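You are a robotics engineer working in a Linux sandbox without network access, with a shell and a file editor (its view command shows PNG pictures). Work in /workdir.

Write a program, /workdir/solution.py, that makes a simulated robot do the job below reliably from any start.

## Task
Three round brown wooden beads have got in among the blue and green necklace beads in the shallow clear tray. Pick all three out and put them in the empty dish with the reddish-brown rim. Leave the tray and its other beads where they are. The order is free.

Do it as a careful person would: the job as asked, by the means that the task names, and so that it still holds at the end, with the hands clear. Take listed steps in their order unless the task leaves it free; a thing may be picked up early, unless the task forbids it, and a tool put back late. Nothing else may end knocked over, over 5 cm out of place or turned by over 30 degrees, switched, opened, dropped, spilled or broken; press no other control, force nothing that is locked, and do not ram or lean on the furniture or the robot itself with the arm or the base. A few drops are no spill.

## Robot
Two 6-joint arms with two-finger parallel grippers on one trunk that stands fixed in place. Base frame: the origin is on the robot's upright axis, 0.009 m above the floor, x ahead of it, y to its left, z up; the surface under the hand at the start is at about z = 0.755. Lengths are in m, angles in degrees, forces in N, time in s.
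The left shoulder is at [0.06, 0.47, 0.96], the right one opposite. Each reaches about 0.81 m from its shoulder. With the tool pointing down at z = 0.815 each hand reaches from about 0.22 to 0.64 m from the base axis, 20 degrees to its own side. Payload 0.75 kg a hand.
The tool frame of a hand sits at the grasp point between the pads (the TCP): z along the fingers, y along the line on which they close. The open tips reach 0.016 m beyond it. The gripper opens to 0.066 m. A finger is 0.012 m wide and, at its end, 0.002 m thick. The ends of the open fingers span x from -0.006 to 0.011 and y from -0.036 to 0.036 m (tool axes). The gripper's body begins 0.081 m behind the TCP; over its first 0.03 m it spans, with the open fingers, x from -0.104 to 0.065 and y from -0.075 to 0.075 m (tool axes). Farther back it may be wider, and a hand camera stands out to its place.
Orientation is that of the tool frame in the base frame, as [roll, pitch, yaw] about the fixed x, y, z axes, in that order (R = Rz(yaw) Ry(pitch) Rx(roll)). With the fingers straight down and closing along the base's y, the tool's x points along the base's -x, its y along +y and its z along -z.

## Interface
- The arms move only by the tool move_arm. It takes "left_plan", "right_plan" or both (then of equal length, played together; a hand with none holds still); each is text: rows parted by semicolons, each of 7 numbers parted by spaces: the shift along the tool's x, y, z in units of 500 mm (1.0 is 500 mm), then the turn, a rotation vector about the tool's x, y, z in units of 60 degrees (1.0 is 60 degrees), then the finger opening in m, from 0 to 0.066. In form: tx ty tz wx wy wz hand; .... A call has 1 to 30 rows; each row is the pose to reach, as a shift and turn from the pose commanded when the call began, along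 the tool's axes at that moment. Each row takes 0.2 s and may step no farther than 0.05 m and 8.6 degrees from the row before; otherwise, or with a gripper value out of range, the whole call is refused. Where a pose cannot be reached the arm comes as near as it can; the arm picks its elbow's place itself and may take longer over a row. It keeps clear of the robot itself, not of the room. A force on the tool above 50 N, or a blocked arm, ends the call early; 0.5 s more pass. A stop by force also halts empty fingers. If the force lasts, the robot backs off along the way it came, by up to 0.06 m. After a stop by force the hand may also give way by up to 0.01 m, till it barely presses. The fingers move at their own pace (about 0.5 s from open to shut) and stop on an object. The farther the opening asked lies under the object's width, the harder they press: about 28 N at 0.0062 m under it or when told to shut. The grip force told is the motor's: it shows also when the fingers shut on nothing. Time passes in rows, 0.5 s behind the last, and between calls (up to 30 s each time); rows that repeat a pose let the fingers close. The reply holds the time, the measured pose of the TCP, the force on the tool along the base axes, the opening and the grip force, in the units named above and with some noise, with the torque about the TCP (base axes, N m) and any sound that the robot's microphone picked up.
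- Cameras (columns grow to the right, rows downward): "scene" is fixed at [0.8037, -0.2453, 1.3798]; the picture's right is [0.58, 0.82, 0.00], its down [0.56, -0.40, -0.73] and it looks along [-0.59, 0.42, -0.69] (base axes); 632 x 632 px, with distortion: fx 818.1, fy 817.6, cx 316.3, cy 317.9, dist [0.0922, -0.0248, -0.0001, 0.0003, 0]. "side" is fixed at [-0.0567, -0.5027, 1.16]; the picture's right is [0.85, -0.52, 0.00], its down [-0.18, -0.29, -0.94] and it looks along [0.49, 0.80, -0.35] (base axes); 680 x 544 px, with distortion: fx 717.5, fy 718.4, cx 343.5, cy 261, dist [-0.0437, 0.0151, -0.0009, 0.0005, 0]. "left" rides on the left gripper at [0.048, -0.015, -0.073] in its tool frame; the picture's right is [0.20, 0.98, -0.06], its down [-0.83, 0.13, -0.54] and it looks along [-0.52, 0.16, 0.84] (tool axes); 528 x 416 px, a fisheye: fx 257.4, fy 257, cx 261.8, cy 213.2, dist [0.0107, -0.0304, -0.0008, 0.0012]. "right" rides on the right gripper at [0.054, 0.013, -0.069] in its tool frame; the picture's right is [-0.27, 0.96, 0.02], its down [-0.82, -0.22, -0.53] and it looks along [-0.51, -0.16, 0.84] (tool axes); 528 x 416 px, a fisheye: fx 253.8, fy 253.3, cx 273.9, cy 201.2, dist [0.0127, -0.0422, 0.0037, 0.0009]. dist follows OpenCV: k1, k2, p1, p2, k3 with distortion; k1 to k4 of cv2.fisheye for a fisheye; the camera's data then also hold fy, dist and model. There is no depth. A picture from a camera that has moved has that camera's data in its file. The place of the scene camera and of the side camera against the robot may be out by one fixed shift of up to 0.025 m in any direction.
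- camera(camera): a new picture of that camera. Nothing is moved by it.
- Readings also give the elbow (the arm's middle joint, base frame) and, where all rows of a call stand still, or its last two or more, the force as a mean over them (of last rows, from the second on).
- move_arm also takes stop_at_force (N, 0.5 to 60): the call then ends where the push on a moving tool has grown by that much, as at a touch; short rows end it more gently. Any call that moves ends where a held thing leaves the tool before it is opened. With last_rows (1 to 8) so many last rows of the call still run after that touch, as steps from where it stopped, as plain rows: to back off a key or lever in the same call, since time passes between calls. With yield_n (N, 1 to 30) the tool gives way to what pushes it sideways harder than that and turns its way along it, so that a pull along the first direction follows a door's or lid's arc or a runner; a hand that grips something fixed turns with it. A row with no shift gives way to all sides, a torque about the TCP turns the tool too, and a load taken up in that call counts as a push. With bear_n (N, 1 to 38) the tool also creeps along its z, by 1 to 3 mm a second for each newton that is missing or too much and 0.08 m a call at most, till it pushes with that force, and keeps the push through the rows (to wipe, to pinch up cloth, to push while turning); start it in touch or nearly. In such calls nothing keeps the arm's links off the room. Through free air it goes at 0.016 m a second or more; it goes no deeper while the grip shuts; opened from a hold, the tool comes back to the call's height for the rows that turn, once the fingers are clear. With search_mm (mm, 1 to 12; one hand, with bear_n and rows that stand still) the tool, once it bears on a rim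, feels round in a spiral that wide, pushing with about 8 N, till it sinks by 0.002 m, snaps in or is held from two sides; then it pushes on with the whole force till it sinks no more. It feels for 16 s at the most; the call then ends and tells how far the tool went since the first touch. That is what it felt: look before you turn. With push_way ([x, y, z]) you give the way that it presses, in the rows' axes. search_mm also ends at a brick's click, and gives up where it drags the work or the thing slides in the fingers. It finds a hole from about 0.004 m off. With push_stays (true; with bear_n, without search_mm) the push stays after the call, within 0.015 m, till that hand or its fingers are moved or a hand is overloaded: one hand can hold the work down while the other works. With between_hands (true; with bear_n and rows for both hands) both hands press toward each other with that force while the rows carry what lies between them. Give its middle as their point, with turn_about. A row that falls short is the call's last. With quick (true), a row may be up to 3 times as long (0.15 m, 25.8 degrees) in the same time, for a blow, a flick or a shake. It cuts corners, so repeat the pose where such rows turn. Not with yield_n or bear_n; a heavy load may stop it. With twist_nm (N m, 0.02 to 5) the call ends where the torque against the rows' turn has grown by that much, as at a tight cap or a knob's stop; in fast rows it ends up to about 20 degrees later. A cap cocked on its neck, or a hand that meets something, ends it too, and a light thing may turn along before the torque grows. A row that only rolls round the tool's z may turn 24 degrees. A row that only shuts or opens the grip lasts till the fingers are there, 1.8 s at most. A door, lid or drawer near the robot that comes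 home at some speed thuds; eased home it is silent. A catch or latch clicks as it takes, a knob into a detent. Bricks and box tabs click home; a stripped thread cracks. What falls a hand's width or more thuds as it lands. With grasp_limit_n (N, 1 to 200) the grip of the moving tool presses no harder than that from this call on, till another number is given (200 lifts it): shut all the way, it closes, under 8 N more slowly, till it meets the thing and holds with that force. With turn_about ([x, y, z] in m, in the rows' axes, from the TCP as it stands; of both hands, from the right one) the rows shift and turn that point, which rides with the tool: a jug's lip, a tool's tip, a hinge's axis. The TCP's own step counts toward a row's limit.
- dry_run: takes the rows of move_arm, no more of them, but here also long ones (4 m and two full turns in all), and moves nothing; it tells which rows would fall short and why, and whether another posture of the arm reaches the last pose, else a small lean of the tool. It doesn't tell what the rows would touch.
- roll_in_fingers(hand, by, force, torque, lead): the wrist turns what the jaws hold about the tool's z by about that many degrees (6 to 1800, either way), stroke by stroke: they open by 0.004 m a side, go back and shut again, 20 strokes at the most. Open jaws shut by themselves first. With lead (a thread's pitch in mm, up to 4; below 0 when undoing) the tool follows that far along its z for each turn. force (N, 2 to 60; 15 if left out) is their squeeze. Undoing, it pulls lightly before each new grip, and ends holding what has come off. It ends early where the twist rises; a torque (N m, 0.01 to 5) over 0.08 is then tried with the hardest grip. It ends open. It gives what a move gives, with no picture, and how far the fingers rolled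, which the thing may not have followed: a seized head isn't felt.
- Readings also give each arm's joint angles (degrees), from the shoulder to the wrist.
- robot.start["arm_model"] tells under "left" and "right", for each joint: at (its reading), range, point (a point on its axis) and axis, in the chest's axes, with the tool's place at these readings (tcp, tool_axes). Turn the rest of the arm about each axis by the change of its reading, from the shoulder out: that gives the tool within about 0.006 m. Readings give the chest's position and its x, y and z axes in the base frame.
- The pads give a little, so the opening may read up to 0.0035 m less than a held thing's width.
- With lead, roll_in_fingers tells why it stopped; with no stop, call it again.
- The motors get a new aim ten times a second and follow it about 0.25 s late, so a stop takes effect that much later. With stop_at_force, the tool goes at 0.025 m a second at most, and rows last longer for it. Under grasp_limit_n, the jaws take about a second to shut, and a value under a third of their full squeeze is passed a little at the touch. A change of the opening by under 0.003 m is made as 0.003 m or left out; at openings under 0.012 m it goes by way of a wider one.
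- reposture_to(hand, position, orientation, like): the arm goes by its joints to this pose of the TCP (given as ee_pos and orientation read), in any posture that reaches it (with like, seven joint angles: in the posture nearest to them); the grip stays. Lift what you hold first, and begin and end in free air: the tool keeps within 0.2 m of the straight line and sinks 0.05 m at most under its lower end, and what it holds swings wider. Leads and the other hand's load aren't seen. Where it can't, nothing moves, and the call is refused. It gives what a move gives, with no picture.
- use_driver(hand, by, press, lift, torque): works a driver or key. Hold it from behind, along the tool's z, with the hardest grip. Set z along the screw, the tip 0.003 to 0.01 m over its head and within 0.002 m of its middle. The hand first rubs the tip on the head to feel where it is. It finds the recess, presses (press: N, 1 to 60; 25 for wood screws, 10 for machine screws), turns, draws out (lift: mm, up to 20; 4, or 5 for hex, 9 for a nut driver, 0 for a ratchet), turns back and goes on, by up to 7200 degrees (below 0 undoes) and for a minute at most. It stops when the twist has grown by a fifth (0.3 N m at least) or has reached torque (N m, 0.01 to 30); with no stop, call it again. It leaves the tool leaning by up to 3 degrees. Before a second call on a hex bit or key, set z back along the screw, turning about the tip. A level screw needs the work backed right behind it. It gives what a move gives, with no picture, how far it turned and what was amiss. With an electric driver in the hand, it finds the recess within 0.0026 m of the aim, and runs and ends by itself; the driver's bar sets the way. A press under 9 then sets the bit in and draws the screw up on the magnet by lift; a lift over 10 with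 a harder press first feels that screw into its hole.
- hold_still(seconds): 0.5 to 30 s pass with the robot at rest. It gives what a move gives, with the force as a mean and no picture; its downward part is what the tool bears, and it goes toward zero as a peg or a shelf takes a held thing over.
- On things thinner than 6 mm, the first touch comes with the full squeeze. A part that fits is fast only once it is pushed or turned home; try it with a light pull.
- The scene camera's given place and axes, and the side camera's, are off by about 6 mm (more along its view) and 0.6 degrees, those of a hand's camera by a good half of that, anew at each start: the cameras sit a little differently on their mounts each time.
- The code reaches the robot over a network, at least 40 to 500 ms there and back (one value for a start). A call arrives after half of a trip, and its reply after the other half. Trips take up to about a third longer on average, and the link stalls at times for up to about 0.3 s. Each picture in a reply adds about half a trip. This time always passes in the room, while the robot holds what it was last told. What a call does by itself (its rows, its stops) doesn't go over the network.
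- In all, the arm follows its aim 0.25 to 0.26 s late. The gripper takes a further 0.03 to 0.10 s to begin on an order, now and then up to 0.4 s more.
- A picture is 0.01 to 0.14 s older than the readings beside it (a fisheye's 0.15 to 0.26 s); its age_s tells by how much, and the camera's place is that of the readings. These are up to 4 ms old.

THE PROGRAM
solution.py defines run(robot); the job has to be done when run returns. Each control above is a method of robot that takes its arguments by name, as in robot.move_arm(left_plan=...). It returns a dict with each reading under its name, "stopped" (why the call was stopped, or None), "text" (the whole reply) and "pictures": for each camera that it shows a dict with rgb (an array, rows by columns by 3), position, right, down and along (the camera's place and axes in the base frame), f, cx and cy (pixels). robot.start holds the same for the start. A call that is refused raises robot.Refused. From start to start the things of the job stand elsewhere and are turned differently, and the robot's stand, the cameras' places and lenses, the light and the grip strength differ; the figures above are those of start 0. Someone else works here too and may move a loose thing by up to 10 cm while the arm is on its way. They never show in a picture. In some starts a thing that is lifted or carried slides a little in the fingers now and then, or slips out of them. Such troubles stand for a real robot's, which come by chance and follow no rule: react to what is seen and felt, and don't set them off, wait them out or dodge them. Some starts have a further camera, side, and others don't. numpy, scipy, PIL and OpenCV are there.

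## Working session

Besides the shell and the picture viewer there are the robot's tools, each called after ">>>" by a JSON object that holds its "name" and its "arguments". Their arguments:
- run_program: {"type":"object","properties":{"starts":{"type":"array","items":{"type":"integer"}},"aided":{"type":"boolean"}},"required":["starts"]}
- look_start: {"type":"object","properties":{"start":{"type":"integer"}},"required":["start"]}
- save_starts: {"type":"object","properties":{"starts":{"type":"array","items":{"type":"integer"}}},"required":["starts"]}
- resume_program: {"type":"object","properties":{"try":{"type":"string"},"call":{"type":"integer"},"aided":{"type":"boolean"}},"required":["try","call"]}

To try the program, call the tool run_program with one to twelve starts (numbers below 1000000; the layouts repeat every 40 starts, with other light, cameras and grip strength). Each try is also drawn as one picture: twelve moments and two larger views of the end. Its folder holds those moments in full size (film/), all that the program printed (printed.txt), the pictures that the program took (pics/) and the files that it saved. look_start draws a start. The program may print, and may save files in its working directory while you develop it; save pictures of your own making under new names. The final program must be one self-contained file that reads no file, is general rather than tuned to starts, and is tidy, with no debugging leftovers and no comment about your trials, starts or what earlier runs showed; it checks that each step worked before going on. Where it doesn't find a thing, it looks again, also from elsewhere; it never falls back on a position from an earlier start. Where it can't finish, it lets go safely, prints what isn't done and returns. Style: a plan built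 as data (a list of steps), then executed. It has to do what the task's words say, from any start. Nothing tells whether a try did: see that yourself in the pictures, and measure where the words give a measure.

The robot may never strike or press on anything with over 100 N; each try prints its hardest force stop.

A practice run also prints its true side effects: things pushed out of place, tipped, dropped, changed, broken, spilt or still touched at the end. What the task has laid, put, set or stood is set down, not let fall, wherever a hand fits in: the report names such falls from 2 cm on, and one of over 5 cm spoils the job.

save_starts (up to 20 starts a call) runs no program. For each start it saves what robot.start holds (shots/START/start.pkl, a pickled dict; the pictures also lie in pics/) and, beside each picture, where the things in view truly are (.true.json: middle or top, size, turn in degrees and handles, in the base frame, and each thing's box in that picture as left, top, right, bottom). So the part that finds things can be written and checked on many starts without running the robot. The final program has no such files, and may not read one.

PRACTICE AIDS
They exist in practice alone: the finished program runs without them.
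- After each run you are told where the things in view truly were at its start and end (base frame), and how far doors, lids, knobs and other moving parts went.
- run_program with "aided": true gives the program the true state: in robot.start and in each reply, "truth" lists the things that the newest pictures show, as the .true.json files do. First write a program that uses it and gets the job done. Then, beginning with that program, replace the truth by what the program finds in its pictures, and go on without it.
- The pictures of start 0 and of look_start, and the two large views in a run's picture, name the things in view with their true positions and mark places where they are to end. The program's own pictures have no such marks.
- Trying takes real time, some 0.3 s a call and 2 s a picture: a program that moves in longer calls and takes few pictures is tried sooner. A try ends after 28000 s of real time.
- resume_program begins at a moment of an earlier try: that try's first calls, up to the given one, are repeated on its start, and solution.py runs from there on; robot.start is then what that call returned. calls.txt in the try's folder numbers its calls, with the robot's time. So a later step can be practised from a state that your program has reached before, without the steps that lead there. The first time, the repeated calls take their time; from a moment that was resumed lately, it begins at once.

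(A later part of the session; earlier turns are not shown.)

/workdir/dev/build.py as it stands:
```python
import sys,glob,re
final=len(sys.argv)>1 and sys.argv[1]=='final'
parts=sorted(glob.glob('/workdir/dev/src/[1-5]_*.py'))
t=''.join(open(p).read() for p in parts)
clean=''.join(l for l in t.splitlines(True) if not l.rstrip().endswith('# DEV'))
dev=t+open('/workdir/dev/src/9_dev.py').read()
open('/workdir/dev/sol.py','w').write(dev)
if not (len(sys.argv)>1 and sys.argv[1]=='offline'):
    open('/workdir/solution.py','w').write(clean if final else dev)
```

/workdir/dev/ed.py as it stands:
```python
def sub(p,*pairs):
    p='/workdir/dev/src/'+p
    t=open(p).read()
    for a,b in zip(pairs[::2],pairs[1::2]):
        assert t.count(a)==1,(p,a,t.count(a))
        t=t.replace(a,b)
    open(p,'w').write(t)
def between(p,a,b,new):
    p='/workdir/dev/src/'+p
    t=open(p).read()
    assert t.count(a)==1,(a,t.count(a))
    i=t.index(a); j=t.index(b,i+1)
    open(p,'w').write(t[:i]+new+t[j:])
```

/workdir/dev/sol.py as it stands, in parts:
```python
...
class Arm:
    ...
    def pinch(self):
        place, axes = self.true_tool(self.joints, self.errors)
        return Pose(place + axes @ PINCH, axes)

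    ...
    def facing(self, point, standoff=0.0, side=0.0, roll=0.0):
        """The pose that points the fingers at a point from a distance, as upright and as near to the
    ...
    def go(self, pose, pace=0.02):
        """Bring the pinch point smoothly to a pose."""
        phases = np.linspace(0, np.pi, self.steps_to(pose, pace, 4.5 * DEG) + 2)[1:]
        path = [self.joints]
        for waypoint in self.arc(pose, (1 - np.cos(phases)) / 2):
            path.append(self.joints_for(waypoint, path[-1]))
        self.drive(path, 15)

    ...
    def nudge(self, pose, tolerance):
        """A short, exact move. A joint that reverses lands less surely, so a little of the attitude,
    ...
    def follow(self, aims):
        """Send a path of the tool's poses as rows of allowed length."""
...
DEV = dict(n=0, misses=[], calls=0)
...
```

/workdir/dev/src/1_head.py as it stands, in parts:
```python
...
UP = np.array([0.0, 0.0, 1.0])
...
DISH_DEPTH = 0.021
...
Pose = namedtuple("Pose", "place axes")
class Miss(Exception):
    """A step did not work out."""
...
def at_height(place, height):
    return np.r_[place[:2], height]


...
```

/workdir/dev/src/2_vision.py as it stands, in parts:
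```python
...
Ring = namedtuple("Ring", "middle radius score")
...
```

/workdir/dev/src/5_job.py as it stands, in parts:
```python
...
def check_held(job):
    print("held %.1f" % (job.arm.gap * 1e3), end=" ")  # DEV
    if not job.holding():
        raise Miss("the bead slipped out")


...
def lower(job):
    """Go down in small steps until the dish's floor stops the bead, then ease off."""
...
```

>>> {"name": "run_program", "arguments": {"starts": [9,2,13,23]}}

```text
start 9: the program ran to its end; ended at 281 s after 168 calls; force stops 0; side effects: none; picture: runs/008_start9/film.png
truly, at the start (base frame, m): wooden bead middle [0.715, 0.141, 0.88], turned -2.0 degrees; sorting dish top [0.426, -0.044, 0.873], turned 155.0 degrees; wooden bead middle [0.695, 0.182, 0.88], turned 24.0 degrees; wooden bead middle [0.72, 0.195, 0.88], turned -159.0 degrees; bead tray middle [0.704, 0.166, 0.877], turned 15.0 degrees; sorting dish middle [0.426, -0.044, 0.883], turned 155.0 degrees; small crystal bead middle [0.582, -0.195, 0.873], turned 23.0 degrees; pearl bead middle [0.579, -0.21, 0.875], turned -41.0 degrees; crystal bead middle [0.589, -0.19, 0.875], turned -51.0 degrees; speckled bead middle [0.587, -0.202, 0.876], turned 60.0 degrees; pearl bead middle [0.582, -0.218, 0.875], turned -115.0 degrees; pearl bead middle [0.588, -0.212, 0.875], turned 97.0 degrees; pearl bead middle [0.595, -0.197, 0.875], turned -152.0 degrees; faceted bead middle [0.582, -0.232, 0.876], turned -14.0 degrees; pearl bead middle [0.596, -0.205, 0.875], turned 134.0 degrees; faceted bead middle [0.602, -0.189, 0.876], turned -14.0 degrees
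truly, at the end (base frame, m): wooden bead middle [0.455, -0.041, 0.884], turned 15.0 degrees; sorting dish top [0.429, -0.047, 0.873], turned 154.0 degrees; wooden bead middle [0.432, -0.062, 0.884], turned 12.0 degrees; wooden bead middle [0.42, -0.028, 0.884], turned -168.0 degrees; bead tray middle [0.707, 0.171, 0.877], turned 15.0 degrees; tare key of the scale middle [0.568, 0.513, 0.889], slid to -0.0 (shut 0.0, open 0.002); power key of the scale middle [0.616, 0.573, 0.889], slid to -0.0 (shut 0.0, open 0.002); bead scale middle [0.631, 0.511, 0.881], turned -129.0 degrees
truly, parts that move: tare key of the scale slides from 0 (shut) to 2 (open) mm: -0 at the start, -0 to -0 on the way, -0 at the end; power key of the scale slides from 0 (shut) to 2 (open) mm: -0 at the start, -0 to -0 on the way, -0 at the end
Done: all three wooden beads lie in the dish.
SUMMARY calls 169 time 280.9 cpu 11 []

start 2: the program ran to its end; ended at 290 s after 147 calls; force stops 0; side effects: none; picture: runs/008_start2/film.png
truly, at the start (base frame, m): wooden bead middle [0.509, 0.017, 0.735], turned -122.0 degrees; sorting dish top [0.346, -0.179, 0.729], turned 43.0 degrees; wooden bead middle [0.54, 0.037, 0.735], turned 103.0 degrees; wooden bead middle [0.547, -0.011, 0.735], turned 147.0 degrees; bead tray middle [0.532, 0.014, 0.732], turned -105.0 degrees; large pearl bead middle [0.452, 0.172, 0.735], turned 12.0 degrees; large pearl bead middle [0.45, 0.183, 0.735], turned 49.0 degrees; large pearl bead middle [0.464, 0.157, 0.735], turned 49.0 degrees; sorting dish middle [0.346, -0.179, 0.737], turned 43.0 degrees; large pearl bead middle [0.463, 0.168, 0.735], turned 123.0 degrees; large pearl bead middle [0.461, 0.18, 0.735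], turned -89.0 degrees; large pearl bead middle [0.459, 0.191, 0.735], turned -25.0 degrees; pearl dish middle [0.465, 0.173, 0.737], turned -62.0 degrees; large pearl bead middle [0.472, 0.175, 0.735], turned -126.0 degrees; large pearl bead middle [0.47, 0.187, 0.735], turned 12.0 degrees; large pearl bead middle [0.468, 0.198, 0.735], turned 86.0 degrees
truly, at the end (base frame, m): wooden bead middle [0.34, -0.156, 0.738], turned -70.0 degrees; sorting dish top [0.351, -0.173, 0.729], turned 43.0 degrees; wooden bead middle [0.366, -0.171, 0.738], turned 79.0 degrees; wooden bead middle [0.342, -0.187, 0.738], turned -138.0 degrees; bead tray middle [0.534, 0.013, 0.732], turned -106.0 degrees; lid middle [0.531, 0.574, 0.907], turned -52.0 degrees; tare key of the scale middle [0.444, 0.385, 0.743], slid to -0.0 (shut 0.0, open 0.001); bottle of distilled water middle [0.531, 0.574, 0.818], turned -52.0 degrees; power key of the scale middle [0.489, 0.435, 0.743], slid to -0.0 (shut 0.0, open 0.001); tweezers middle [0.455, -0.412, 0.73], turned 18.0 degrees; leaf of the tweezers middle [0.447, -0.409, 0.73], turned to -0.0 degrees (shut 0.0, open 5.0); chain-nose pliers middle [0.502, -0.504, 0.73], turned -46.0 degrees; bead scale middle [0.5, 0.381, 0.736], turned -131.0 degrees; arm of the pliers middle [0.509, -0.475, 0.73], turned to -0.0 degrees (shut 0.0, open 30.0); small crystal bead middle [0.467, -0.306, 0.729], turned -97.0 degrees; faceted bead middle [0.441, -0.278, 0.731], turned -23.0 degrees
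truly, parts that move: tare key of the scale slides from 0 (shut) to 1 (open) mm: -0 at the start, -0 to -0 on the way, -0 at the end; power key of the scale slides from 0 (shut) to 1 (open) mm: -0 at the start, -0 to -0 on the way, -0 at the end; leaf of the tweezers turns from 0 (shut) to 5 (open) degrees: -0 at the start, -0 to -0 on the way, -0 at the end; arm of the pliers turns from 0 (shut) to 30 (open) degrees: -0 at the start, -0 to -0 on the way, -0 at the end
Done: all three wooden beads lie in the dish.
SUMMARY calls 148 time 290.2 cpu 10 []

start 13: the program ran to its end; ended at 318 s after 166 calls; force stops 0; side effects: none; picture: runs/008_start13/film.png
truly, at the start (base frame, m): wooden bead middle [0.287, 0.096, 0.723], turned -42.0 degrees; sorting dish top [0.414, 0.388, 0.718], turned 134.0 degrees; wooden bead middle [0.249, 0.109, 0.723], turned -75.0 degrees; wooden bead middle [0.257, 0.137, 0.723], turned -103.0 degrees; bead tray middle [0.265, 0.105, 0.721], turned 58.0 degrees; faceted bead middle [0.269, 0.065, 0.72], turned 81.0 degrees; small crystal bead middle [0.267, 0.101, 0.717], turned 44.0 degrees; small crystal bead middle [0.261, 0.1, 0.717], turned 88.0 degrees; small crystal bead middle [0.275, 0.106, 0.717], turned 48.0 degrees; small crystal bead middle [0.241, 0.098, 0.717], turned 59.0 degrees; small crystal bead middle [0.285, 0.11, 0.717], turned 48.0 degrees; speckled bead middle [0.299, 0.115, 0.72], turned -41.0 degrees; small crystal bead middle [0.274, 0.114, 0.717], turned 63.0 degrees; pearl bead middle [0.307, 0.118, 0.719], turned 49.0 degrees; speckled bead middle [0.303, 0.126, 0.72], turned -10.0 degrees; crystal bead middle [0.288, 0.128, 0.719], turned 54.0 degrees
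truly, at the end (base frame, m): wooden bead middle [0.423, 0.36, 0.726], turned -17.0 degrees; sorting dish top [0.409, 0.382, 0.718], turned 135.0 degrees; wooden bead middle [0.401, 0.384, 0.726], turned -95.0 degrees; wooden bead middle [0.424, 0.394, 0.726], turned -71.0 degrees; bead tray middle [0.265, 0.106, 0.721], turned 58.0 degrees; crystal bead middle [0.337, 0.407, 0.718], turned -79.0 degrees; large pearl bead middle [0.207, 0.444, 0.723], turned 132.0 degrees; large pearl bead middle [0.199, 0.453, 0.723], turned 58.0 degrees; large pearl bead middle [0.203, 0.433, 0.723], turned -53.0 degrees; resin pendant middle [0.373, 0.536, 0.717], turned -73.0 degrees; large pearl bead middle [0.196, 0.442, 0.723], turned -16.0 degrees; start key of the ultraviolet lamp middle [0.365, 0.677, 0.784], slid to -0.0 (shut 0.0, open 0.001); large pearl bead middle [0.199, 0.422, 0.723], turned 169.0 degrees; large pearl bead middle [0.188, 0.451, 0.723], turned -53.0 degrees; large pearl bead middle [0.192, 0.431, 0.723], turned -154.0 degrees; large pearl bead middle [0.184, 0.44, 0.723], turned -117.0 degrees
truly, parts that move: start key of the ultraviolet lamp slides from 0 (shut) to 1 (open) mm: -0 at the start, -0 to -0 on the way, -0 at the end
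Done: all three wooden beads lie in the dish.
SUMMARY calls 167 time 317.4 cpu 10 []

start 23: the program ran to its end; ended at 345 s after 159 calls; force stops 0; side effects: none; picture: runs/008_start23/film.png
truly, at the start (base frame, m): wooden bead middle [0.414, 0.462, 0.752], turned 130.0 degrees; sorting dish top [0.326, 0.174, 0.746], turned 138.0 degrees; wooden bead middle [0.414, 0.421, 0.752], turned -34.0 degrees; wooden bead middle [0.393, 0.428, 0.752], turned 152.0 degrees; bead tray middle [0.412, 0.437, 0.749], turned 169.0 degrees; crystal bead middle [0.383, 0.451, 0.747], turned 165.0 degrees; small crystal bead middle [0.401, 0.443, 0.745], turned 174.0 degrees; speckled bead middle [0.379, 0.466, 0.748], turned 100.0 degrees; speckled bead middle [0.391, 0.467, 0.748], turned 69.0 degrees; small crystal bead middle [0.408, 0.447, 0.745], turned 159.0 degrees; small crystal bead middle [0.427, 0.418, 0.745], turned 169.0 degrees; small crystal bead middle [0.401, 0.455, 0.745], turned 159.0 degrees; crystal bead middle [0.372, 0.487, 0.746], turned -125.0 degrees; faceted bead middle [0.45, 0.456, 0.748], turned -169.0 degrees; beading line middle [0.41, 0.33, 0.744]; small crystal bead middle [0.423, 0.323, 0.745], turned 79.0 degrees
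truly, at the end (base frame, m): wooden bead middle [0.338, 0.176, 0.755], turned 13.0 degrees; sorting dish top [0.324, 0.172, 0.746], turned 138.0 degrees; wooden bead middle [0.317, 0.183, 0.754], turned -27.0 degrees; wooden bead middle [0.319, 0.149, 0.754], turned -172.0 degrees; bead tray middle [0.412, 0.437, 0.749], turned 169.0 degrees; speckled bead middle [0.379, 0.466, 0.748], turned 99.0 degrees; crystal bead middle [0.372, 0.487, 0.746], turned -125.0 degrees; crystal bead middle [0.383, 0.451, 0.747], turned 165.0 degrees; speckled bead middle [0.391, 0.467, 0.748], turned 70.0 degrees; small crystal bead middle [0.401, 0.455, 0.745], turned 158.0 degrees; small crystal bead middle [0.401, 0.443, 0.745], turned 173.0 degrees; small crystal bead middle [0.408, 0.447, 0.745], turned 159.0 degrees; small crystal bead middle [0.418, 0.436, 0.745], turned -161.0 degrees; small crystal bead middle [0.427, 0.418, 0.745], turned 169.0 degrees; faceted bead middle [0.45, 0.456, 0.748], turned -169.0 degrees; pearl dish middle [0.164, 0.54, 0.754], turned -57.0 degrees
Done: all three wooden beads lie in the dish.
SUMMARY calls 160 time 344.8 cpu 13 []
```

View /workdir/runs/008_start13/film.png

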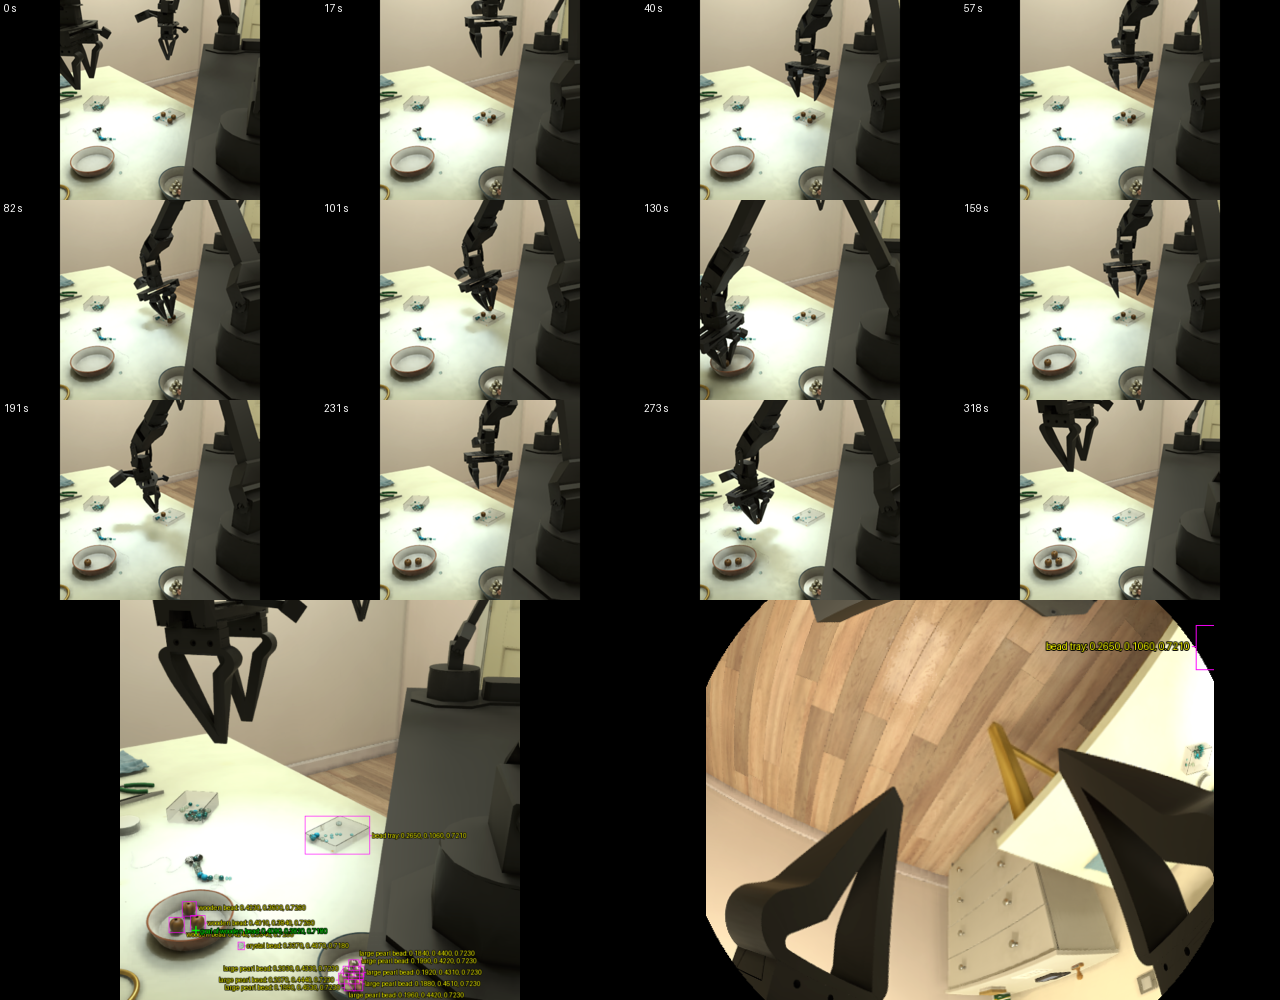

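```bash
cd /workdir; for s in 9 2; do echo "#### $s"; grep -v "^ring\|^ \[\|^sightings\|^nearby\|^fit\|^in dish\|^==" runs/008_start$s/debug.txt | sed 's/^ *sight \[[^]]*\] *//; s/^ *sight \[[^]]*\] *//' | cut -c1-110 | awk '/lower/{printf "%s ", $NF; next} {print}'; done
```

```text
#### 9
group [0.6902 0.1601 0.896 ] dish Ring(middle=array([ 0.424, -0.048,  0.911]), radius=np.float64(0.05839999999
arm left [np.float64(0.53), np.float64(10.89)]
finger fits [[-2.7218 -2.2343 -1.8996 -4.9212  3.2903  0.8084]
dish [ 0.4303 -0.0386  0.8529] scatter 0.02
tray score 0.50 small 16
grasp cost 1.03 [32. -0. 20.] [2. 0. 0.] open 24.7
grasp cost 1.65 [ 40. -12.  50.] [2. 0. 0.] open 24.7
grasp cost 3.88 [ 36. -18.  40.] [2. 0. 0.] open 22.5
room [2.8, 1.2, 2.5]
standoff 0.03 miss [0.6 0.6 1.5] att [-0.2  0.6 -0.2] [-1  1 -1  1 -1 -1]
standoff 0.015 miss [ 1.2 -1.1  0. ] att [ 0.2  0.6 -0. ] [-1  1 -1  1 -1  1]
standoff 0.015 miss [ 0.6 -0.1 -1. ] att [-0.4  0.7 -0.3] [-1  1 -1  1 -1 -1]
standoff 0.007 miss [-0.6 -0.5 -0.2] att [-0.1  0.7  0.2] [-1  1 -1  1 -1  1]
standoff 0.0 miss [-0.3 -0.2 -0.1] att [-0.1  1.  -0.3] [-1  1 -1  1 -1 -1]
gap 19.1
held 19.1 == carry 45
held 19.1 ring Ring(middle=array([ 0.4288, -0.0371,  0.8529]), radius=np.float64(0.05749999999999997), score=0
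14.0 13.6 dish [ 0.43   -0.0386  0.8537] scatter 0.15
tray score 0.51 small 19
grasp cost 1.67 [ 40. -12.  50.] [2. 0. 0.] open 24.8
grasp cost 1.24 [36.  6. 30.] [2. 0. 0.] open 24.8
room [2.1, 7.7, 1000.0]
standoff 0.03 miss [ 2.8 -2.7  4. ] att [ 0.6  0.9 -0. ] [-1  1 -1 -1 -1 -1]
standoff 0.015 miss [-1.1  0.   0.1] att [ 0.3 -0.5 -0.1] [-1  1 -1 -1  1 -1]
standoff 0.007 miss [-1.   0.3 -0.3] att [ 0.4 -0.4 -0. ] [-1  1 -1 -1  1 -1]
standoff 0.0 miss [1.5 0.8 0.9] att [0.3 0.3 0.3] [-1  1 -1  1  1 -1]
standoff 0.0 miss [1.8 0.8 0.6] att [ 0.1 -0.   0.2] [-1  1 -1  1  1 -1]
standoff 0.0 miss [1.8 0.9 0.1] att [-0.3  0.2 -0.3] [-1  1 -1  1  1 -1]
standoff 0.0 miss [1.5 0.8 0.3] att [-0.3  0.   0.5] [-1  1 -1  1  1  1]
gap 19.7
held 19.7 == carry 89
held 19.4 ring Ring(middle=array([ 0.4285, -0.0371,  0.8537]), radius=np.float64(0.05659999999999997), score=0
11.2 11.0 7.0 3.6 3.5 2.0 0.7 0.6 0.4 dish [ 0.4299 -0.0386  0.8548] scatter 0.41
tray score 0.49 small 17
grasp cost 1.71 [ 40. -12.  50.] [2. 0. 0.] open 25.3
room [1.3, 5.7, 1000.0]
standoff 0.03 miss [ 1.3 -3.2  2.1] att [ 1.   0.5 -0.3] [ 1  1 -1 -1 -1  1]
standoff 0.03 miss [ 1.3 -1.4  0.2] att [1.  0.4 0.2] [ 1  1 -1 -1 -1  1]
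standoff 0.015 miss [-1.   1.9 -0.7] att [-0.1 -0.2 -0.1] [ 1  1 -1 -1  1  1]
standoff 0.015 miss [-0.1  1.3 -0.3] att [-0.2 -0.2 -0.1] [ 1  1 -1 -1  1  1]
standoff 0.015 miss [ 0.4 -0.1 -0.8] att [-0.1 -0.3  0.4] [ 1  1 -1 -1  1  1]
standoff 0.007 miss [-1.3 -0.3  0.8] att [ 0.2 -0.  -0.3] [ 1  1 -1 -1  1 -1]
standoff 0.0 miss [-0.4 -0.9  0.3] att [ 0.   0.1 -0.1] [ 1  1 -1 -1  1  1]
gap 19.7
held 19.7 == carry 140
held 19.4 ring Ring(middle=array([ 0.4299, -0.0371,  0.8548]), radius=np.float64(0.05659999999999997), score=0
14.4 12.5 9.3 6.8 3.0 2.1 1.0 -0.2 -0.2 -0.7 dish [ 0.4324 -0.0415  0.8536] scatter 0.38
Done: all three wooden beads lie in the dish.
#### 2
group [0.528  0.0073 0.74  ] dish Ring(middle=array([ 0.348, -0.18 ,  0.755]), radius=np.float64(0.05239999999
arm right [np.float64(0.41), np.float64(0.24)]
finger fits [[ 0.9073  1.7311 -1.78   -4.0327  1.4527  1.1434]
dish [ 0.3554 -0.1743  0.7529] scatter 0.29
tray score 0.57 small 13
grasp cost 1.76 [ 28. -12.  70.] [2. 0. 0.] open 20.2
grasp cost 3.68 [24. -0. 50.] [2. 0. 0.] open 20.2
grasp cost 1.41 [ 40.   6. -30.] [ 2.   0.  -1.5] open 22.4
room [9.3, 1.9, 1000.0]
standoff 0.03 miss [ 0.4  1.3 -0.4] att [-0.2  0.9  0.2] [ 1  1 -1  1 -1 -1]
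standoff 0.015 miss [-2.  -1.5 -0.3] att [-0.  -0.1 -0.1] [ 1  1 -1 -1  1  1]
standoff 0.015 miss [ 0.5 -0.5 -0.6] att [ 0.  -0.1 -0.1] [ 1  1 -1 -1  1  1]
standoff 0.007 miss [-0.5  0.3  0.8] att [-0.1 -0.2  0.3] [ 1  1 -1 -1  1  1]
standoff 0.0 miss [-0.1  0.5  0.3] att [-0.1  0.1  0.1] [ 1  1 -1 -1  1  1]
gap 16.6
held 16.6 == carry 44
held 16.6 ring Ring(middle=array([ 0.3554, -0.1743,  0.7529]), radius=np.float64(0.050299999999999984), score=
9.8 8.4 5.7 4.7 3.0 3.2 3.3 dish [ 0.3592 -0.1699  0.7502] scatter 0.04
tray score 0.57 small 13
grasp cost 1.79 [ 28. -12.  70.] [2. 0. 0.] open 20.2
grasp cost 3.97 [24.  0. 50.] [2. 0. 0.] open 20.2
room [0.9, 10.0, 1000.0]
standoff 0.03 miss [1.8 0.3 0.4] att [0.5 0.5 0.2] [-1  1 -1 -1 -1 -1]
standoff 0.015 miss [ 0.3 -1.1  1. ] att [ 1.   0.5 -0.3] [-1  1 -1 -1 -1  1]
standoff 0.015 miss [ 0.3 -0.5 -1.3] att [1.1 0.7 0.1] [-1  1 -1 -1 -1 -1]
standoff 0.007 miss [-1.6  1.   0.5] att [-0.3 -0.1 -0.2] [-1  1 -1  1  1 -1]
standoff 0.007 miss [-0.4 -0.2 -0.2] att [-0.4 -0.1 -0.2] [-1  1 -1  1  1 -1]
standoff 0.0 miss [ 0.1  0.9 -0.1] att [-0.1 -0.3  0.2] [-1  1 -1  1  1 -1]
gap 16.7
held 16.7 == carry 89
held 16.7 ring Ring(middle=array([ 0.3592, -0.1699,  0.7502]), radius=np.float64(0.05119999999999998), score=0
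10.4 7.7 6.7 5.9 dish [ 0.3596 -0.1694  0.7519] scatter 0.04
tray score 0.55 small 13
grasp cost 4.03 [24. -0. 50.] [2. 0. 0.] open 19.8
room [0.6, -1.3, 1000.0]
standoff 0.03 miss [ 0.1 -0.8  1.6] att [0.5 0.  0.1] [-1  1 -1  1 -1 -1]
standoff 0.015 miss [-0.4  0.6  0.7] att [ 0.5  0.  -0.2] [-1  1 -1  1 -1  1]
standoff 0.007 miss [ 0.   0.2 -0.9] att [ 0.9  0.4 -0.2] [-1  1 -1  1 -1 -1]
standoff 0.0 miss [0.7 0.2 0.8] att [ 0.1 -0.2  0.3] [-1  1 -1  1  1 -1]
gap 16.6
held 16.6 == carry 127
held 16.2 ring Ring(middle=array([ 0.3581, -0.1694,  0.7519]), radius=np.float64(0.05119999999999998), score=0
11.3 8.8 6.6 6.6 6.4 dish [ 0.3609 -0.1675  0.7515] scatter 0.34
Done: all three wooden beads lie in the dish.
```

```bash
cd /workdir/dev; python - <<'E'
from ed import *
between('5_job.py','def lower(job)','def let_go','''def lower(job):
    """Go down in small steps until the dish's floor stops the bead, then ease off. Friction also stalls
    the arm now and then, so the higher above the expected floor, the longer a stall has to last."""
    arm = job.arm
    spot = at_height(arm.pinch().place, job.dish.middle[2] - DISH_DEPTH + job.width / 2)
    axes = (arm.facing(spot - 0.008 * UP) or arm.pinch()).axes
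    arm.go(Pose(spot + 0.011 * UP, axes), pace=0.007)
    stalls, easy_aim, height = 0, arm.aim, arm.pinch().place[2] - spot[2]
    while stalls < max(2, 1 + height / 0.0035):
        if height < -0.014:
            raise Miss("the dish's floor is not where it should be")
        arm.nudge(Pose(arm.pinch().place - 0.0025 * UP, arm.pinch().axes), 0.001)
        check_held(job)
        before, height = height, arm.pinch().place[2] - spot[2]
        stalls, easy_aim = (stalls + 1, easy_aim) if before - height < 0.0011 else (0, arm.aim)
        print("  lower %.1f" % (height * 1e3))  # DEV
    arm.follow([easy_aim])


''')
E
python build.py
cat > dbg.sh <<'E'
#!/bin/bash
# condensed debug log
grep -v "^ring\|^ \[\|^sightings\|^nearby\|^in dish\|^== [clgs]" /workdir/runs/$1/debug.txt | sed 's/^ *sight \[[^]]*\] *//; s/^ *sight \[[^]]*\] *//; s/ att .*//; s/np.float64//g; s/Ring(middle=array//' | cut -c1-130 | awk '/  lower/{printf "%s ", $NF; next} /^standoff/{sub("standoff ",""); sub(" miss",""); gsub("  *"," "); printf "%s ", $0; next} {print}'
E
chmod +x dbg.sh
```

```text
(no output)
```

>>> {"name": "run_program", "arguments": {"starts": [1,4,8,28,30,35,38,27]}}

```text
start 1: the program ran to its end; ended at 277 s after 155 calls; force stops 0; side effects: none; picture: runs/009_start1/film.png
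truly, at the start (base frame, m): wooden bead middle [0.454, 0.02, 0.704], turned 59.0 degrees; sorting dish top [0.344, -0.18, 0.698], turned 127.0 degrees; wooden bead middle [0.475, -0.015, 0.704], turned -178.0 degrees; wooden bead middle [0.453, -0.02, 0.704], turned -178.0 degrees; bead tray middle [0.465, -0.002, 0.702], turned -161.0 degrees; crystal bead middle [0.405, 0.021, 0.698], turned -95.0 degrees; pearl bead middle [0.423, 0.015, 0.7], turned -170.0 degrees; speckled bead middle [0.431, 0.013, 0.701], turned 99.0 degrees; speckled bead middle [0.421, 0.006, 0.701], turned 126.0 degrees; faceted bead middle [0.488, 0.033, 0.7], turned -139.0 degrees; small crystal bead middle [0.445, 0.008, 0.698], turned -172.0 degrees; crystal bead middle [0.432, -0.005, 0.7], turned -165.0 degrees; small crystal bead middle [0.456, 0.004, 0.698], turned -172.0 degrees; large pearl bead middle [0.526, 0.17, 0.704], turned 74.0 degrees; large pearl bead middle [0.533, 0.16, 0.704], turned 37.0 degrees; small crystal bead middle [0.452, -0.003, 0.698], turned -157.0 degrees
truly, at the end (base frame, m): wooden bead middle [0.336, -0.167, 0.706], turned 0.0 degrees; sorting dish top [0.347, -0.177, 0.698], turned 127.0 degrees; wooden bead middle [0.363, -0.159, 0.706], turned 114.0 degrees; wooden bead middle [0.362, -0.194, 0.706], turned -101.0 degrees; bead tray middle [0.465, -0.002, 0.702], turned -161.0 degrees; lid middle [0.541, 0.584, 0.853], turned -87.0 degrees; arm of the pliers middle [0.42, -0.546, 0.699], turned to -0.0 degrees (shut 0.0, open 30.0); leaf of the tweezers middle [0.442, -0.494, 0.699], turned to -0.0 degrees (shut 0.0, open 5.0); tweezers middle [0.449, -0.498, 0.699], turned 7.0 degrees; power key of the scale middle [0.418, 0.352,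 0.713], slid to -0.0 (shut 0.0, open 0.001); small crystal bead middle [0.401, -0.363, 0.698], turned -104.0 degrees; pearl bead middle [0.415, -0.366, 0.699], turned -104.0 degrees; chain-nose pliers middle [0.439, -0.572, 0.699], turned 4.0 degrees; faceted bead middle [0.378, -0.33, 0.7], turned -30.0 degrees; pearl bead middle [0.387, -0.335, 0.699], turned 17.0 degrees; oval bead middle [0.388, -0.325, 0.702], turned -67.0 degrees
truly, parts that move: arm of the pliers turns from 0 (shut) to 30 (open) degrees: -0 at the start, -0 to -0 on the way, -0 at the end; leaf of the tweezers turns from 0 (shut) to 5 (open) degrees: -0 at the start, -0 to -0 on the way, -0 at the end; power key of the scale slides from 0 (shut) to 1 (open) mm: -0 at the start, -0 to -0 on the way, -0 at the end
Done: all three wooden beads lie in the dish.
SUMMARY calls 156 time 277.1 cpu 12 []

start 4: the program ran to its end; ended at 289 s after 161 calls; force stops 0; side effects: none; picture: runs/009_start4/film.png
truly, at the start (base frame, m): wooden bead middle [0.667, 0.123, 0.796], turned 11.0 degrees; sorting dish top [0.458, -0.067, 0.789], turned 42.0 degrees; wooden bead middle [0.651, 0.081, 0.796], turned 130.0 degrees; wooden bead middle [0.632, 0.097, 0.796], turned 130.0 degrees; bead tray middle [0.656, 0.099, 0.793], turned 147.0 degrees; sorting dish middle [0.458, -0.067, 0.798], turned 42.0 degrees; large pearl bead middle [0.564, 0.26, 0.795], turned 0.0 degrees; large pearl bead middle [0.568, 0.282, 0.795], turned -37.0 degrees; large pearl bead middle [0.572, 0.269, 0.795], turned 74.0 degrees; pearl dish middle [0.578, 0.272, 0.798], turned -111.0 degrees; large pearl bead middle [0.576, 0.292, 0.795], turned 0.0 degrees; large pearl bead middle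 [0.581, 0.28, 0.795], turned -138.0 degrees; large pearl bead middle [0.585, 0.267, 0.795], turned -175.0 degrees; large pearl bead middle [0.588, 0.255, 0.795], turned 148.0 degrees; large pearl bead middle [0.589, 0.29, 0.795], turned -74.0 degrees; large pearl bead middle [0.593, 0.277, 0.795], turned -37.0 degrees
truly, at the end (base frame, m): wooden bead middle [0.442, -0.088, 0.798], turned -88.0 degrees; sorting dish top [0.461, -0.07, 0.789], turned 42.0 degrees; wooden bead middle [0.449, -0.051, 0.798], turned 148.0 degrees; wooden bead middle [0.471, -0.082, 0.798], turned 148.0 degrees; bead tray middle [0.657, 0.098, 0.793], turned 146.0 degrees; power key of the scale middle [0.564, 0.52, 0.805], slid to -0.0 (shut 0.0, open 0.002); tare key of the scale middle [0.62, 0.467, 0.805], slid to -0.0 (shut 0.0, open 0.002); large pearl bead middle [0.568, 0.282, 0.795], turned -37.0 degrees; lid middle [0.592, 0.774, 0.968], turned -56.0 degrees; large pearl bead middle [0.576, 0.292, 0.795], turned 0.0 degrees
truly, parts that move: power key of the scale slides from 0 (shut) to 2 (open) mm: -0 at the start, -0 to -0 on the way, -0 at the end; tare key of the scale slides from 0 (shut) to 2 (open) mm: -0 at the start, -0 to -0 on the way, -0 at the end
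Done: all three wooden beads lie in the dish.
SUMMARY calls 162 time 288.6 cpu 11 []

start 8: the program ran to its end; ended at 334 s after 159 calls; force stops 0; side effects: none; picture: runs/009_start8/film.png
truly, at the start (base frame, m): wooden bead middle [0.36, 0.366, 0.658], turned 68.0 degrees; sorting dish top [0.324, 0.127, 0.653], turned 153.0 degrees; wooden bead middle [0.321, 0.361, 0.658], turned 69.0 degrees; wooden bead middle [0.326, 0.382, 0.658], turned 69.0 degrees; bead tray middle [0.337, 0.364, 0.657], turned 85.0 degrees; sorting dish middle [0.324, 0.127, 0.661], turned 153.0 degrees; crystal bead middle [0.381, 0.409, 0.653], turned 160.0 degrees; speckled bead middle [0.361, 0.398, 0.655], turned 29.0 degrees; speckled bead middle [0.363, 0.386, 0.655], turned -14.0 degrees; crystal bead middle [0.347, 0.394, 0.654], turned 80.0 degrees; pearl bead middle [0.444, 0.363, 0.653], turned 74.0 degrees; faceted bead middle [0.359, 0.33, 0.655], turned 107.0 degrees; beading line middle [0.379, 0.301, 0.656]; crystal bead middle [0.404, 0.299, 0.654], turned -119.0 degrees; resin pendant middle [0.357, 0.524, 0.652], turned -48.0 degrees; pearl bead middle [0.413, 0.297, 0.653], turned -92.0 degrees
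truly, at the end (base frame, m): wooden bead middle [0.319, 0.1, 0.661], turned 24.0 degrees; sorting dish top [0.328, 0.122, 0.653], turned 153.0 degrees; wooden bead middle [0.343, 0.123, 0.661], turned -18.0 degrees; wooden bead middle [0.32, 0.132, 0.661], turned 28.0 degrees; bead tray middle [0.341, 0.366, 0.657], turned 85.0 degrees; crystal bead middle [0.351, 0.396, 0.654], turned 81.0 degrees; resin pendant middle [0.357, 0.524, 0.652], turned -48.0 degrees; speckled bead middle [0.365, 0.4, 0.655], turned 12.0 degrees; speckled bead middle [0.368, 0.389, 0.655], turned -14.0 degrees; crystal bead middle [0.384, 0.408, 0.653], turned -22.0 degrees; small crystal bead middle [0.324, 0.349, 0.653], turned 86.0 degrees; resin pendant middle [0.303, 0.597, 0.652], turned -27.0 degrees; faceted bead middle [0.363, 0.331, 0.656], turned 107.0 degrees; brass bangle middle [0.448, 0.523, 0.652], turned -40.0 degrees; large pearl bead middle [0.123, 0.486, 0.659], turned 126.0 degrees; large pearl bead middle [0.119, 0.475, 0.659], turned -59.0 degrees
Done: all three wooden beads lie in the dish.
SUMMARY calls 160 time 333.8 cpu 12 []

start 28: the program ran to its end; ended at 284 s after 151 calls; force stops 0; side effects: none; picture: runs/009_start28/film.png
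truly, at the start (base frame, m): wooden bead middle [0.48, -0.093, 0.8], turned -115.0 degrees; sorting dish top [0.562, 0.1, 0.794], turned -96.0 degrees; wooden bead middle [0.444, -0.112, 0.8], turned 52.0 degrees; wooden bead middle [0.435, -0.091, 0.8], turned 56.0 degrees; bead tray middle [0.455, -0.1, 0.797], turned 119.0 degrees; speckled bead middle [0.456, -0.055, 0.795], turned 50.0 degrees; crystal bead middle [0.447, -0.068, 0.795], turned 115.0 degrees; small crystal bead middle [0.442, -0.074, 0.793], turned 149.0 degrees; pearl bead middle [0.465, -0.055, 0.795], turned 111.0 degrees; speckled bead middle [0.464, -0.064, 0.795], turned 20.0 degrees; small crystal bead middle [0.452, -0.087, 0.793], turned 123.0 degrees; small crystal bead middle [0.462, -0.079, 0.793], turned 108.0 degrees; small crystal bead middle [0.46, -0.09, 0.793], turned 109.0 degrees; small crystal bead middle [0.461, -0.099, 0.793], turned 104.0 degrees; small crystal bead middle [0.458, -0.105, 0.793], turned 149.0 degrees; small crystal bead middle [0.45, -0.124, 0.793], turned 119.0 degrees
truly, at the end (base frame, m): wooden bead middle [0.548, 0.076, 0.802], turned -13.0 degrees; sorting dish top [0.565, 0.097, 0.794], turned -96.0 degrees; wooden bead middle [0.551, 0.114, 0.802], turned 15.0 degrees; wooden bead middle [0.573, 0.09, 0.803], turned 111.0 degrees; bead tray middle [0.456, -0.1, 0.797], turned 119.0 degrees; lid middle [0.55, 0.677, 0.983], turned -91.0 degrees; power key of the scale middle [0.488, 0.427, 0.808], slid to -0.0 (shut 0.0, open 0.001); tare key of the scale middle [0.504, 0.359, 0.808], slid to -0.0 (shut 0.0, open 0.001); bead scale middle [0.54, 0.403, 0.8], turned -77.0 degrees; bottle of distilled water middle [0.55, 0.677, 0.889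], turned -91.0 degrees; leaf of the tweezers middle [0.544, -0.435, 0.794], turned to -0.0 degrees (shut 0.0, open 5.0); tweezers middle [0.553, -0.434, 0.794], turned 43.0 degrees; large pearl bead middle [0.523, 0.266, 0.799], turned -8.0 degrees; large pearl bead middle [0.534, 0.27, 0.799], turned -109.0 degrees; large pearl bead middle [0.545, 0.274, 0.799], turned -8.0 degrees; large pearl bead middle [0.532, 0.258, 0.799], turned 103.0 degrees
truly, parts that move: power key of the scale slides from 0 (shut) to 1 (open) mm: -0 at the start, -0 to -0 on the way, -0 at the end; tare key of the scale slides from 0 (shut) to 1 (open) mm: -0 at the start, -0 to -0 on the way, -0 at the end; leaf of the tweezers turns from 0 (shut) to 5 (open) degrees: -0 at the start, -0 to -0 on the way, -0 at the end
Done: all three wooden beads lie in the dish.
SUMMARY calls 152 time 283.6 cpu 11 []

start 30: the program ran to its end; ended at 307 s after 160 calls; force stops 0; side effects: none; picture: runs/009_start30/film.png
truly, at the start (base frame, m): wooden bead middle [0.619, 0.087, 0.862], turned -55.0 degrees; sorting dish top [0.471, 0.036, 0.856], turned 138.0 degrees; wooden bead middle [0.639, 0.126, 0.862], turned 50.0 degrees; wooden bead middle [0.667, 0.113, 0.862], turned -45.0 degrees; bead tray middle [0.633, 0.109, 0.859], turned -38.0 degrees; large pearl bead middle [0.545, 0.268, 0.862], turned 10.0 degrees; large pearl bead middle [0.546, 0.289, 0.862], turned -27.0 degrees; large pearl bead middle [0.552, 0.278, 0.862], turned 84.0 degrees; large pearl bead middle [0.552, 0.3, 0.862], turned 10.0 degrees; pearl dish middle [0.557, 0.281, 0.866], turned -101.0 degrees; large pearl bead middle [0.558, 0.289, 0.862], turned -128.0 degrees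; large pearl bead middle [0.565, 0.278, 0.862], turned -165.0 degrees; large pearl bead middle [0.57, 0.266, 0.862], turned 158.0 degrees; large pearl bead middle [0.565, 0.3, 0.862], turned -64.0 degrees; large pearl bead middle [0.571, 0.289, 0.862], turned -27.0 degrees; sorting dish middle [0.471, 0.036, 0.866], turned 138.0 degrees
truly, at the end (base frame, m): wooden bead middle [0.461, 0.047, 0.865], turned -146.0 degrees; sorting dish top [0.47, 0.036, 0.856], turned 138.0 degrees; wooden bead middle [0.484, 0.025, 0.865], turned 4.0 degrees; wooden bead middle [0.459, 0.007, 0.865], turned 27.0 degrees; bead tray middle [0.633, 0.109, 0.859], turned -38.0 degrees; tare key of the scale middle [0.573, 0.485, 0.871], slid to -0.0 (shut 0.0, open 0.002); large pearl bead middle [0.552, 0.3, 0.862], turned 10.0 degrees; large pearl bead middle [0.546, 0.289, 0.862], turned -27.0 degrees; power key of the scale middle [0.607, 0.552, 0.871], slid to -0.0 (shut 0.0, open 0.002); lid middle [0.559, 0.796, 1.046], turned -63.0 degrees; large pearl bead middle [0.565, 0.3, 0.862], turned -64.0 degrees; large pearl bead middle [0.558, 0.289, 0.862], turned -128.0 degrees; large pearl bead middle [0.552, 0.278, 0.862], turned 84.0 degrees; large pearl bead middle [0.545, 0.268, 0.862], turned 10.0 degrees; pearl dish middle [0.557, 0.281, 0.866], turned -101.0 degrees; large pearl bead middle [0.577, 0.3, 0.862], turned 47.0 degrees
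truly, parts that move: tare key of the scale slides from 0 (shut) to 2 (open) mm: -0 at the start, -0 to -0 on the way, -0 at the end; power key of the scale slides from 0 (shut) to 2 (open) mm: -0 at the start, -0 to -0 on the way, -0 at the end
Done: all three wooden beads lie in the dish.
SUMMARY calls 161 time 306.7 cpu 12 []

start 35: the program ran to its end; ended at 303 s after 175 calls; force stops 0; side effects: none; picture: runs/009_start35/film.png
truly, at the start (base frame, m): wooden bead middle [0.567, 0.074, 0.753], turned -97.0 degrees; sorting dish top [0.334, -0.184, 0.747], turned 113.0 degrees; wooden bead middle [0.585, 0.035, 0.753], turned -122.0 degrees; wooden bead middle [0.551, 0.022, 0.753], turned 38.0 degrees; bead tray middle [0.576, 0.05, 0.751], turned -167.0 degrees; large pearl bead middle [0.505, 0.174, 0.753], turned -14.0 degrees; large pearl bead middle [0.516, 0.18, 0.753], turned 60.0 degrees; large pearl bead middle [0.514, 0.193, 0.753], turned -51.0 degrees; large pearl bead middle [0.527, 0.163, 0.753], turned 134.0 degrees; pearl dish middle [0.521, 0.181, 0.756], turned -125.0 degrees; large pearl bead middle [0.527, 0.175, 0.753], turned 171.0 degrees; large pearl bead middle [0.526, 0.188, 0.753], turned -152.0 degrees; large pearl bead middle [0.525, 0.2, 0.753], turned -14.0 degrees; large pearl bead middle [0.538, 0.17, 0.753], turned -88.0 degrees; large pearl bead middle [0.537, 0.183, 0.753], turned -51.0 degrees; large pearl bead middle [0.536, 0.195, 0.753], turned -88.0 degrees
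truly, at the end (base frame, m): wooden bead middle [0.307, -0.183, 0.755], turned -88.0 degrees; sorting dish top [0.331, -0.182, 0.747], turned 115.0 degrees; wooden bead middle [0.337, -0.195, 0.756], turned -114.0 degrees; wooden bead middle [0.335, -0.164, 0.755], turned 64.0 degrees; bead tray middle [0.576, 0.05, 0.751], turned -167.0 degrees; power key of the scale middle [0.428, 0.406, 0.763], slid to -0.0 (shut 0.0, open 0.002); leaf of the tweezers middle [0.455, -0.497, 0.748], turned to -0.0 degrees (shut 0.0, open 5.0); tweezers middle [0.464, -0.497, 0.748], turned 40.0 degrees; tare key of the scale middle [0.457, 0.338, 0.763], slid to -0.0 (shut 0.0, open 0.002); bead scale middle [0.487, 0.391, 0.755], turned -67.0 degrees; arm of the pliers middle [0.51, -0.563, 0.747], turned to 0.0 degrees (shut 0.0, open 30.0); faceted bead middle [0.516, -0.377, 0.749], turned 7.0 degrees; pearl bead middle [0.511, -0.365, 0.749], turned -94.0 degrees; oval bead middle [0.522, -0.366, 0.751], turned -30.0 degrees; chain-nose pliers middle [0.527, -0.591, 0.748], turned 0.0 degrees; pearl bead middle [0.523, -0.356, 0.749], turned -168.0 degrees
truly, parts that move: leaf of the tweezers turns from 0 (shut) to 5 (open) degrees: -0 at the start, -0 to -0 on the way, -0 at the end; arm of the pliers turns from 0 (shut) to 30 (open) degrees: 0 at the start, 0 to 0 on the way, 0 at the end; power key of the scale slides from 0 (shut) to 2 (open) mm: -0 at the start, -0 to -0 on the way, -0 at the end; tare key of the scale slides from 0 (shut) to 2 (open) mm: -0 at the start, -0 to -0 on the way, -0 at the end
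Done: all three wooden beads lie in the dish.
SUMMARY calls 176 time 302.8 cpu 13 ['89 close in: the bead is no longer where it was']

start 38: the program ran to its end; ended at 304 s after 157 calls; force stops 0; side effects: none; picture: runs/009_start38/film.png
truly, at the start (base frame, m): wooden bead middle [0.283, 0.174, 0.706], turned 132.0 degrees; sorting dish top [0.401, 0.498, 0.7], turned -55.0 degrees; wooden bead middle [0.257, 0.202, 0.706], turned -12.0 degrees; wooden bead middle [0.276, 0.211, 0.706], turned -109.0 degrees; bead tray middle [0.268, 0.192, 0.703], turned 31.0 degrees; sorting dish middle [0.401, 0.498, 0.708], turned -55.0 degrees; faceted bead middle [0.254, 0.155, 0.702], turned 53.0 degrees; faceted bead middle [0.46, 0.398, 0.701], turned 137.0 degrees; small crystal bead middle [0.281, 0.398, 0.699], turned 96.0 degrees; pearl bead middle [0.423, 0.343, 0.7], turned 10.0 degrees; speckled bead middle [0.303, 0.185, 0.702], turned -68.0 degrees; speckled bead middle [0.499, 0.436, 0.701], turned -130.0 degrees; pearl bead middle [0.311, 0.184, 0.701], turned 22.0 degrees; small crystal bead middle [0.288, 0.187, 0.7], turned 21.0 degrees; crystal bead middle [0.399, 0.571, 0.7], turned -173.0 degrees; small crystal bead middle [0.269, 0.187, 0.7], turned 17.0 degrees
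truly, at the end (base frame, m): wooden bead middle [0.419, 0.478, 0.708], turned -165.0 degrees; sorting dish top [0.4, 0.495, 0.7], turned -55.0 degrees; wooden bead middle [0.392, 0.493, 0.708], turned 16.0 degrees; wooden bead middle [0.408, 0.511, 0.708], turned 4.0 degrees; bead tray middle [0.269, 0.192, 0.703], turned 30.0 degrees; sorting dish middle [0.4, 0.495, 0.708], turned -55.0 degrees; small crystal bead middle [0.281, 0.398, 0.699], turned 96.0 degrees; large pearl bead middle [0.195, 0.515, 0.706], turned -163.0 degrees; large pearl bead middle [0.194, 0.527, 0.706], turned -25.0 degrees; large pearl bead middle [0.185, 0.52, 0.706], turned -126.0 degrees; large pearl bead middle [0.192, 0.538, 0.706], turned 160.0 degrees; large pearl bead middle [0.177, 0.502, 0.706], turned 49.0 degrees; large pearl bead middle [0.176, 0.513, 0.706], turned 123.0 degrees; large pearl bead middle [0.183, 0.531, 0.706], turned 12.0 degrees; pearl dish middle [0.178, 0.518, 0.708], turned -62.0 degrees; large pearl bead middle [0.174, 0.524, 0.706], turned -89.0 degrees
truly, parts that move: start key of the ultraviolet lamp slides from 0 (shut) to 1 (open) mm: -0 at the start, -0 to -0 on the way, -0 at the end
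Done: all three wooden beads lie in the dish.
SUMMARY calls 158 time 303.4 cpu 11 []

start 27: the program ran to its end; ended at 266 s after 158 calls; force stops 0; side effects: none; picture: runs/009_start27/film.png
truly, at the start (base frame, m): wooden bead middle [0.588, -0.434, 0.779], turned 166.0 degrees; sorting dish top [0.424, -0.426, 0.773], turned -50.0 degrees; wooden bead middle [0.598, -0.473, 0.779], turned 166.0 degrees; wooden bead middle [0.576, -0.472, 0.779], turned 166.0 degrees; bead tray middle [0.593, -0.458, 0.776], turned -177.0 degrees; power key of the scale middle [0.529, -0.038, 0.787], slid to -0.0 (shut 0.0, open 0.001); tare key of the scale middle [0.527, -0.107, 0.787], slid to -0.0 (shut 0.0, open 0.001); sorting dish middle [0.424, -0.426, 0.782], turned -50.0 degrees; large pearl bead middle [0.511, -0.199, 0.779], turned 59.0 degrees; large pearl bead middle [0.519, -0.19, 0.779], turned -15.0 degrees; large pearl bead middle [0.526, -0.181, 0.779], turned 96.0 degrees; large pearl bead middle [0.515, -0.21, 0.779], turned 22.0 degrees; large pearl bead middle [0.522, -0.201, 0.779], turned -79.0 degrees; bead scale middle [0.573, -0.074, 0.78], turned -92.0 degrees; large pearl bead middle [0.53, -0.192, 0.779], turned 22.0 degrees; large pearl bead middle [0.538, -0.183, 0.779], turned 170.0 degrees
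truly, at the end (base frame, m): wooden bead middle [0.435, -0.397, 0.782], turned -1.0 degrees; sorting dish top [0.429, -0.426, 0.773], turned -49.0 degrees; wooden bead middle [0.432, -0.448, 0.782], turned -135.0 degrees; wooden bead middle [0.414, -0.429, 0.782], turned 133.0 degrees; bead tray middle [0.593, -0.458, 0.776], turned -177.0 degrees; sorting dish middle [0.429, -0.426, 0.782], turned -49.0 degrees; crystal bead middle [0.542, -0.419, 0.773], turned -111.0 degrees; speckled bead middle [0.554, -0.438, 0.775], turned 112.0 degrees; pearl bead middle [0.557, -0.43, 0.774], turned 174.0 degrees; crystal bead middle [0.561, -0.451, 0.775], turned 179.0 degrees; beading line middle [0.559, -0.517, 0.771]; small crystal bead middle [0.564, -0.458, 0.773], turned -147.0 degrees; speckled bead middle [0.565, -0.434, 0.775], turned 84.0 degrees; small crystal bead middle [0.562, -0.531, 0.772], turned 33.0 degrees; small crystal bead middle [0.565, -0.535, 0.772], turned 57.0 degrees; pearl bead middle [0.57, -0.541, 0.773], turned 13.0 degrees
truly, parts that move: power key of the scale slides from 0 (shut) to 1 (open) mm: -0 at the start, -0 to -0 on the way, -0 at the end; tare key of the scale slides from 0 (shut) to 1 (open) mm: -0 at the start, -0 to -0 on the way, -0 at the end
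Done: all three wooden beads lie in the dish.
SUMMARY calls 159 time 266.0 cpu 14 []
```

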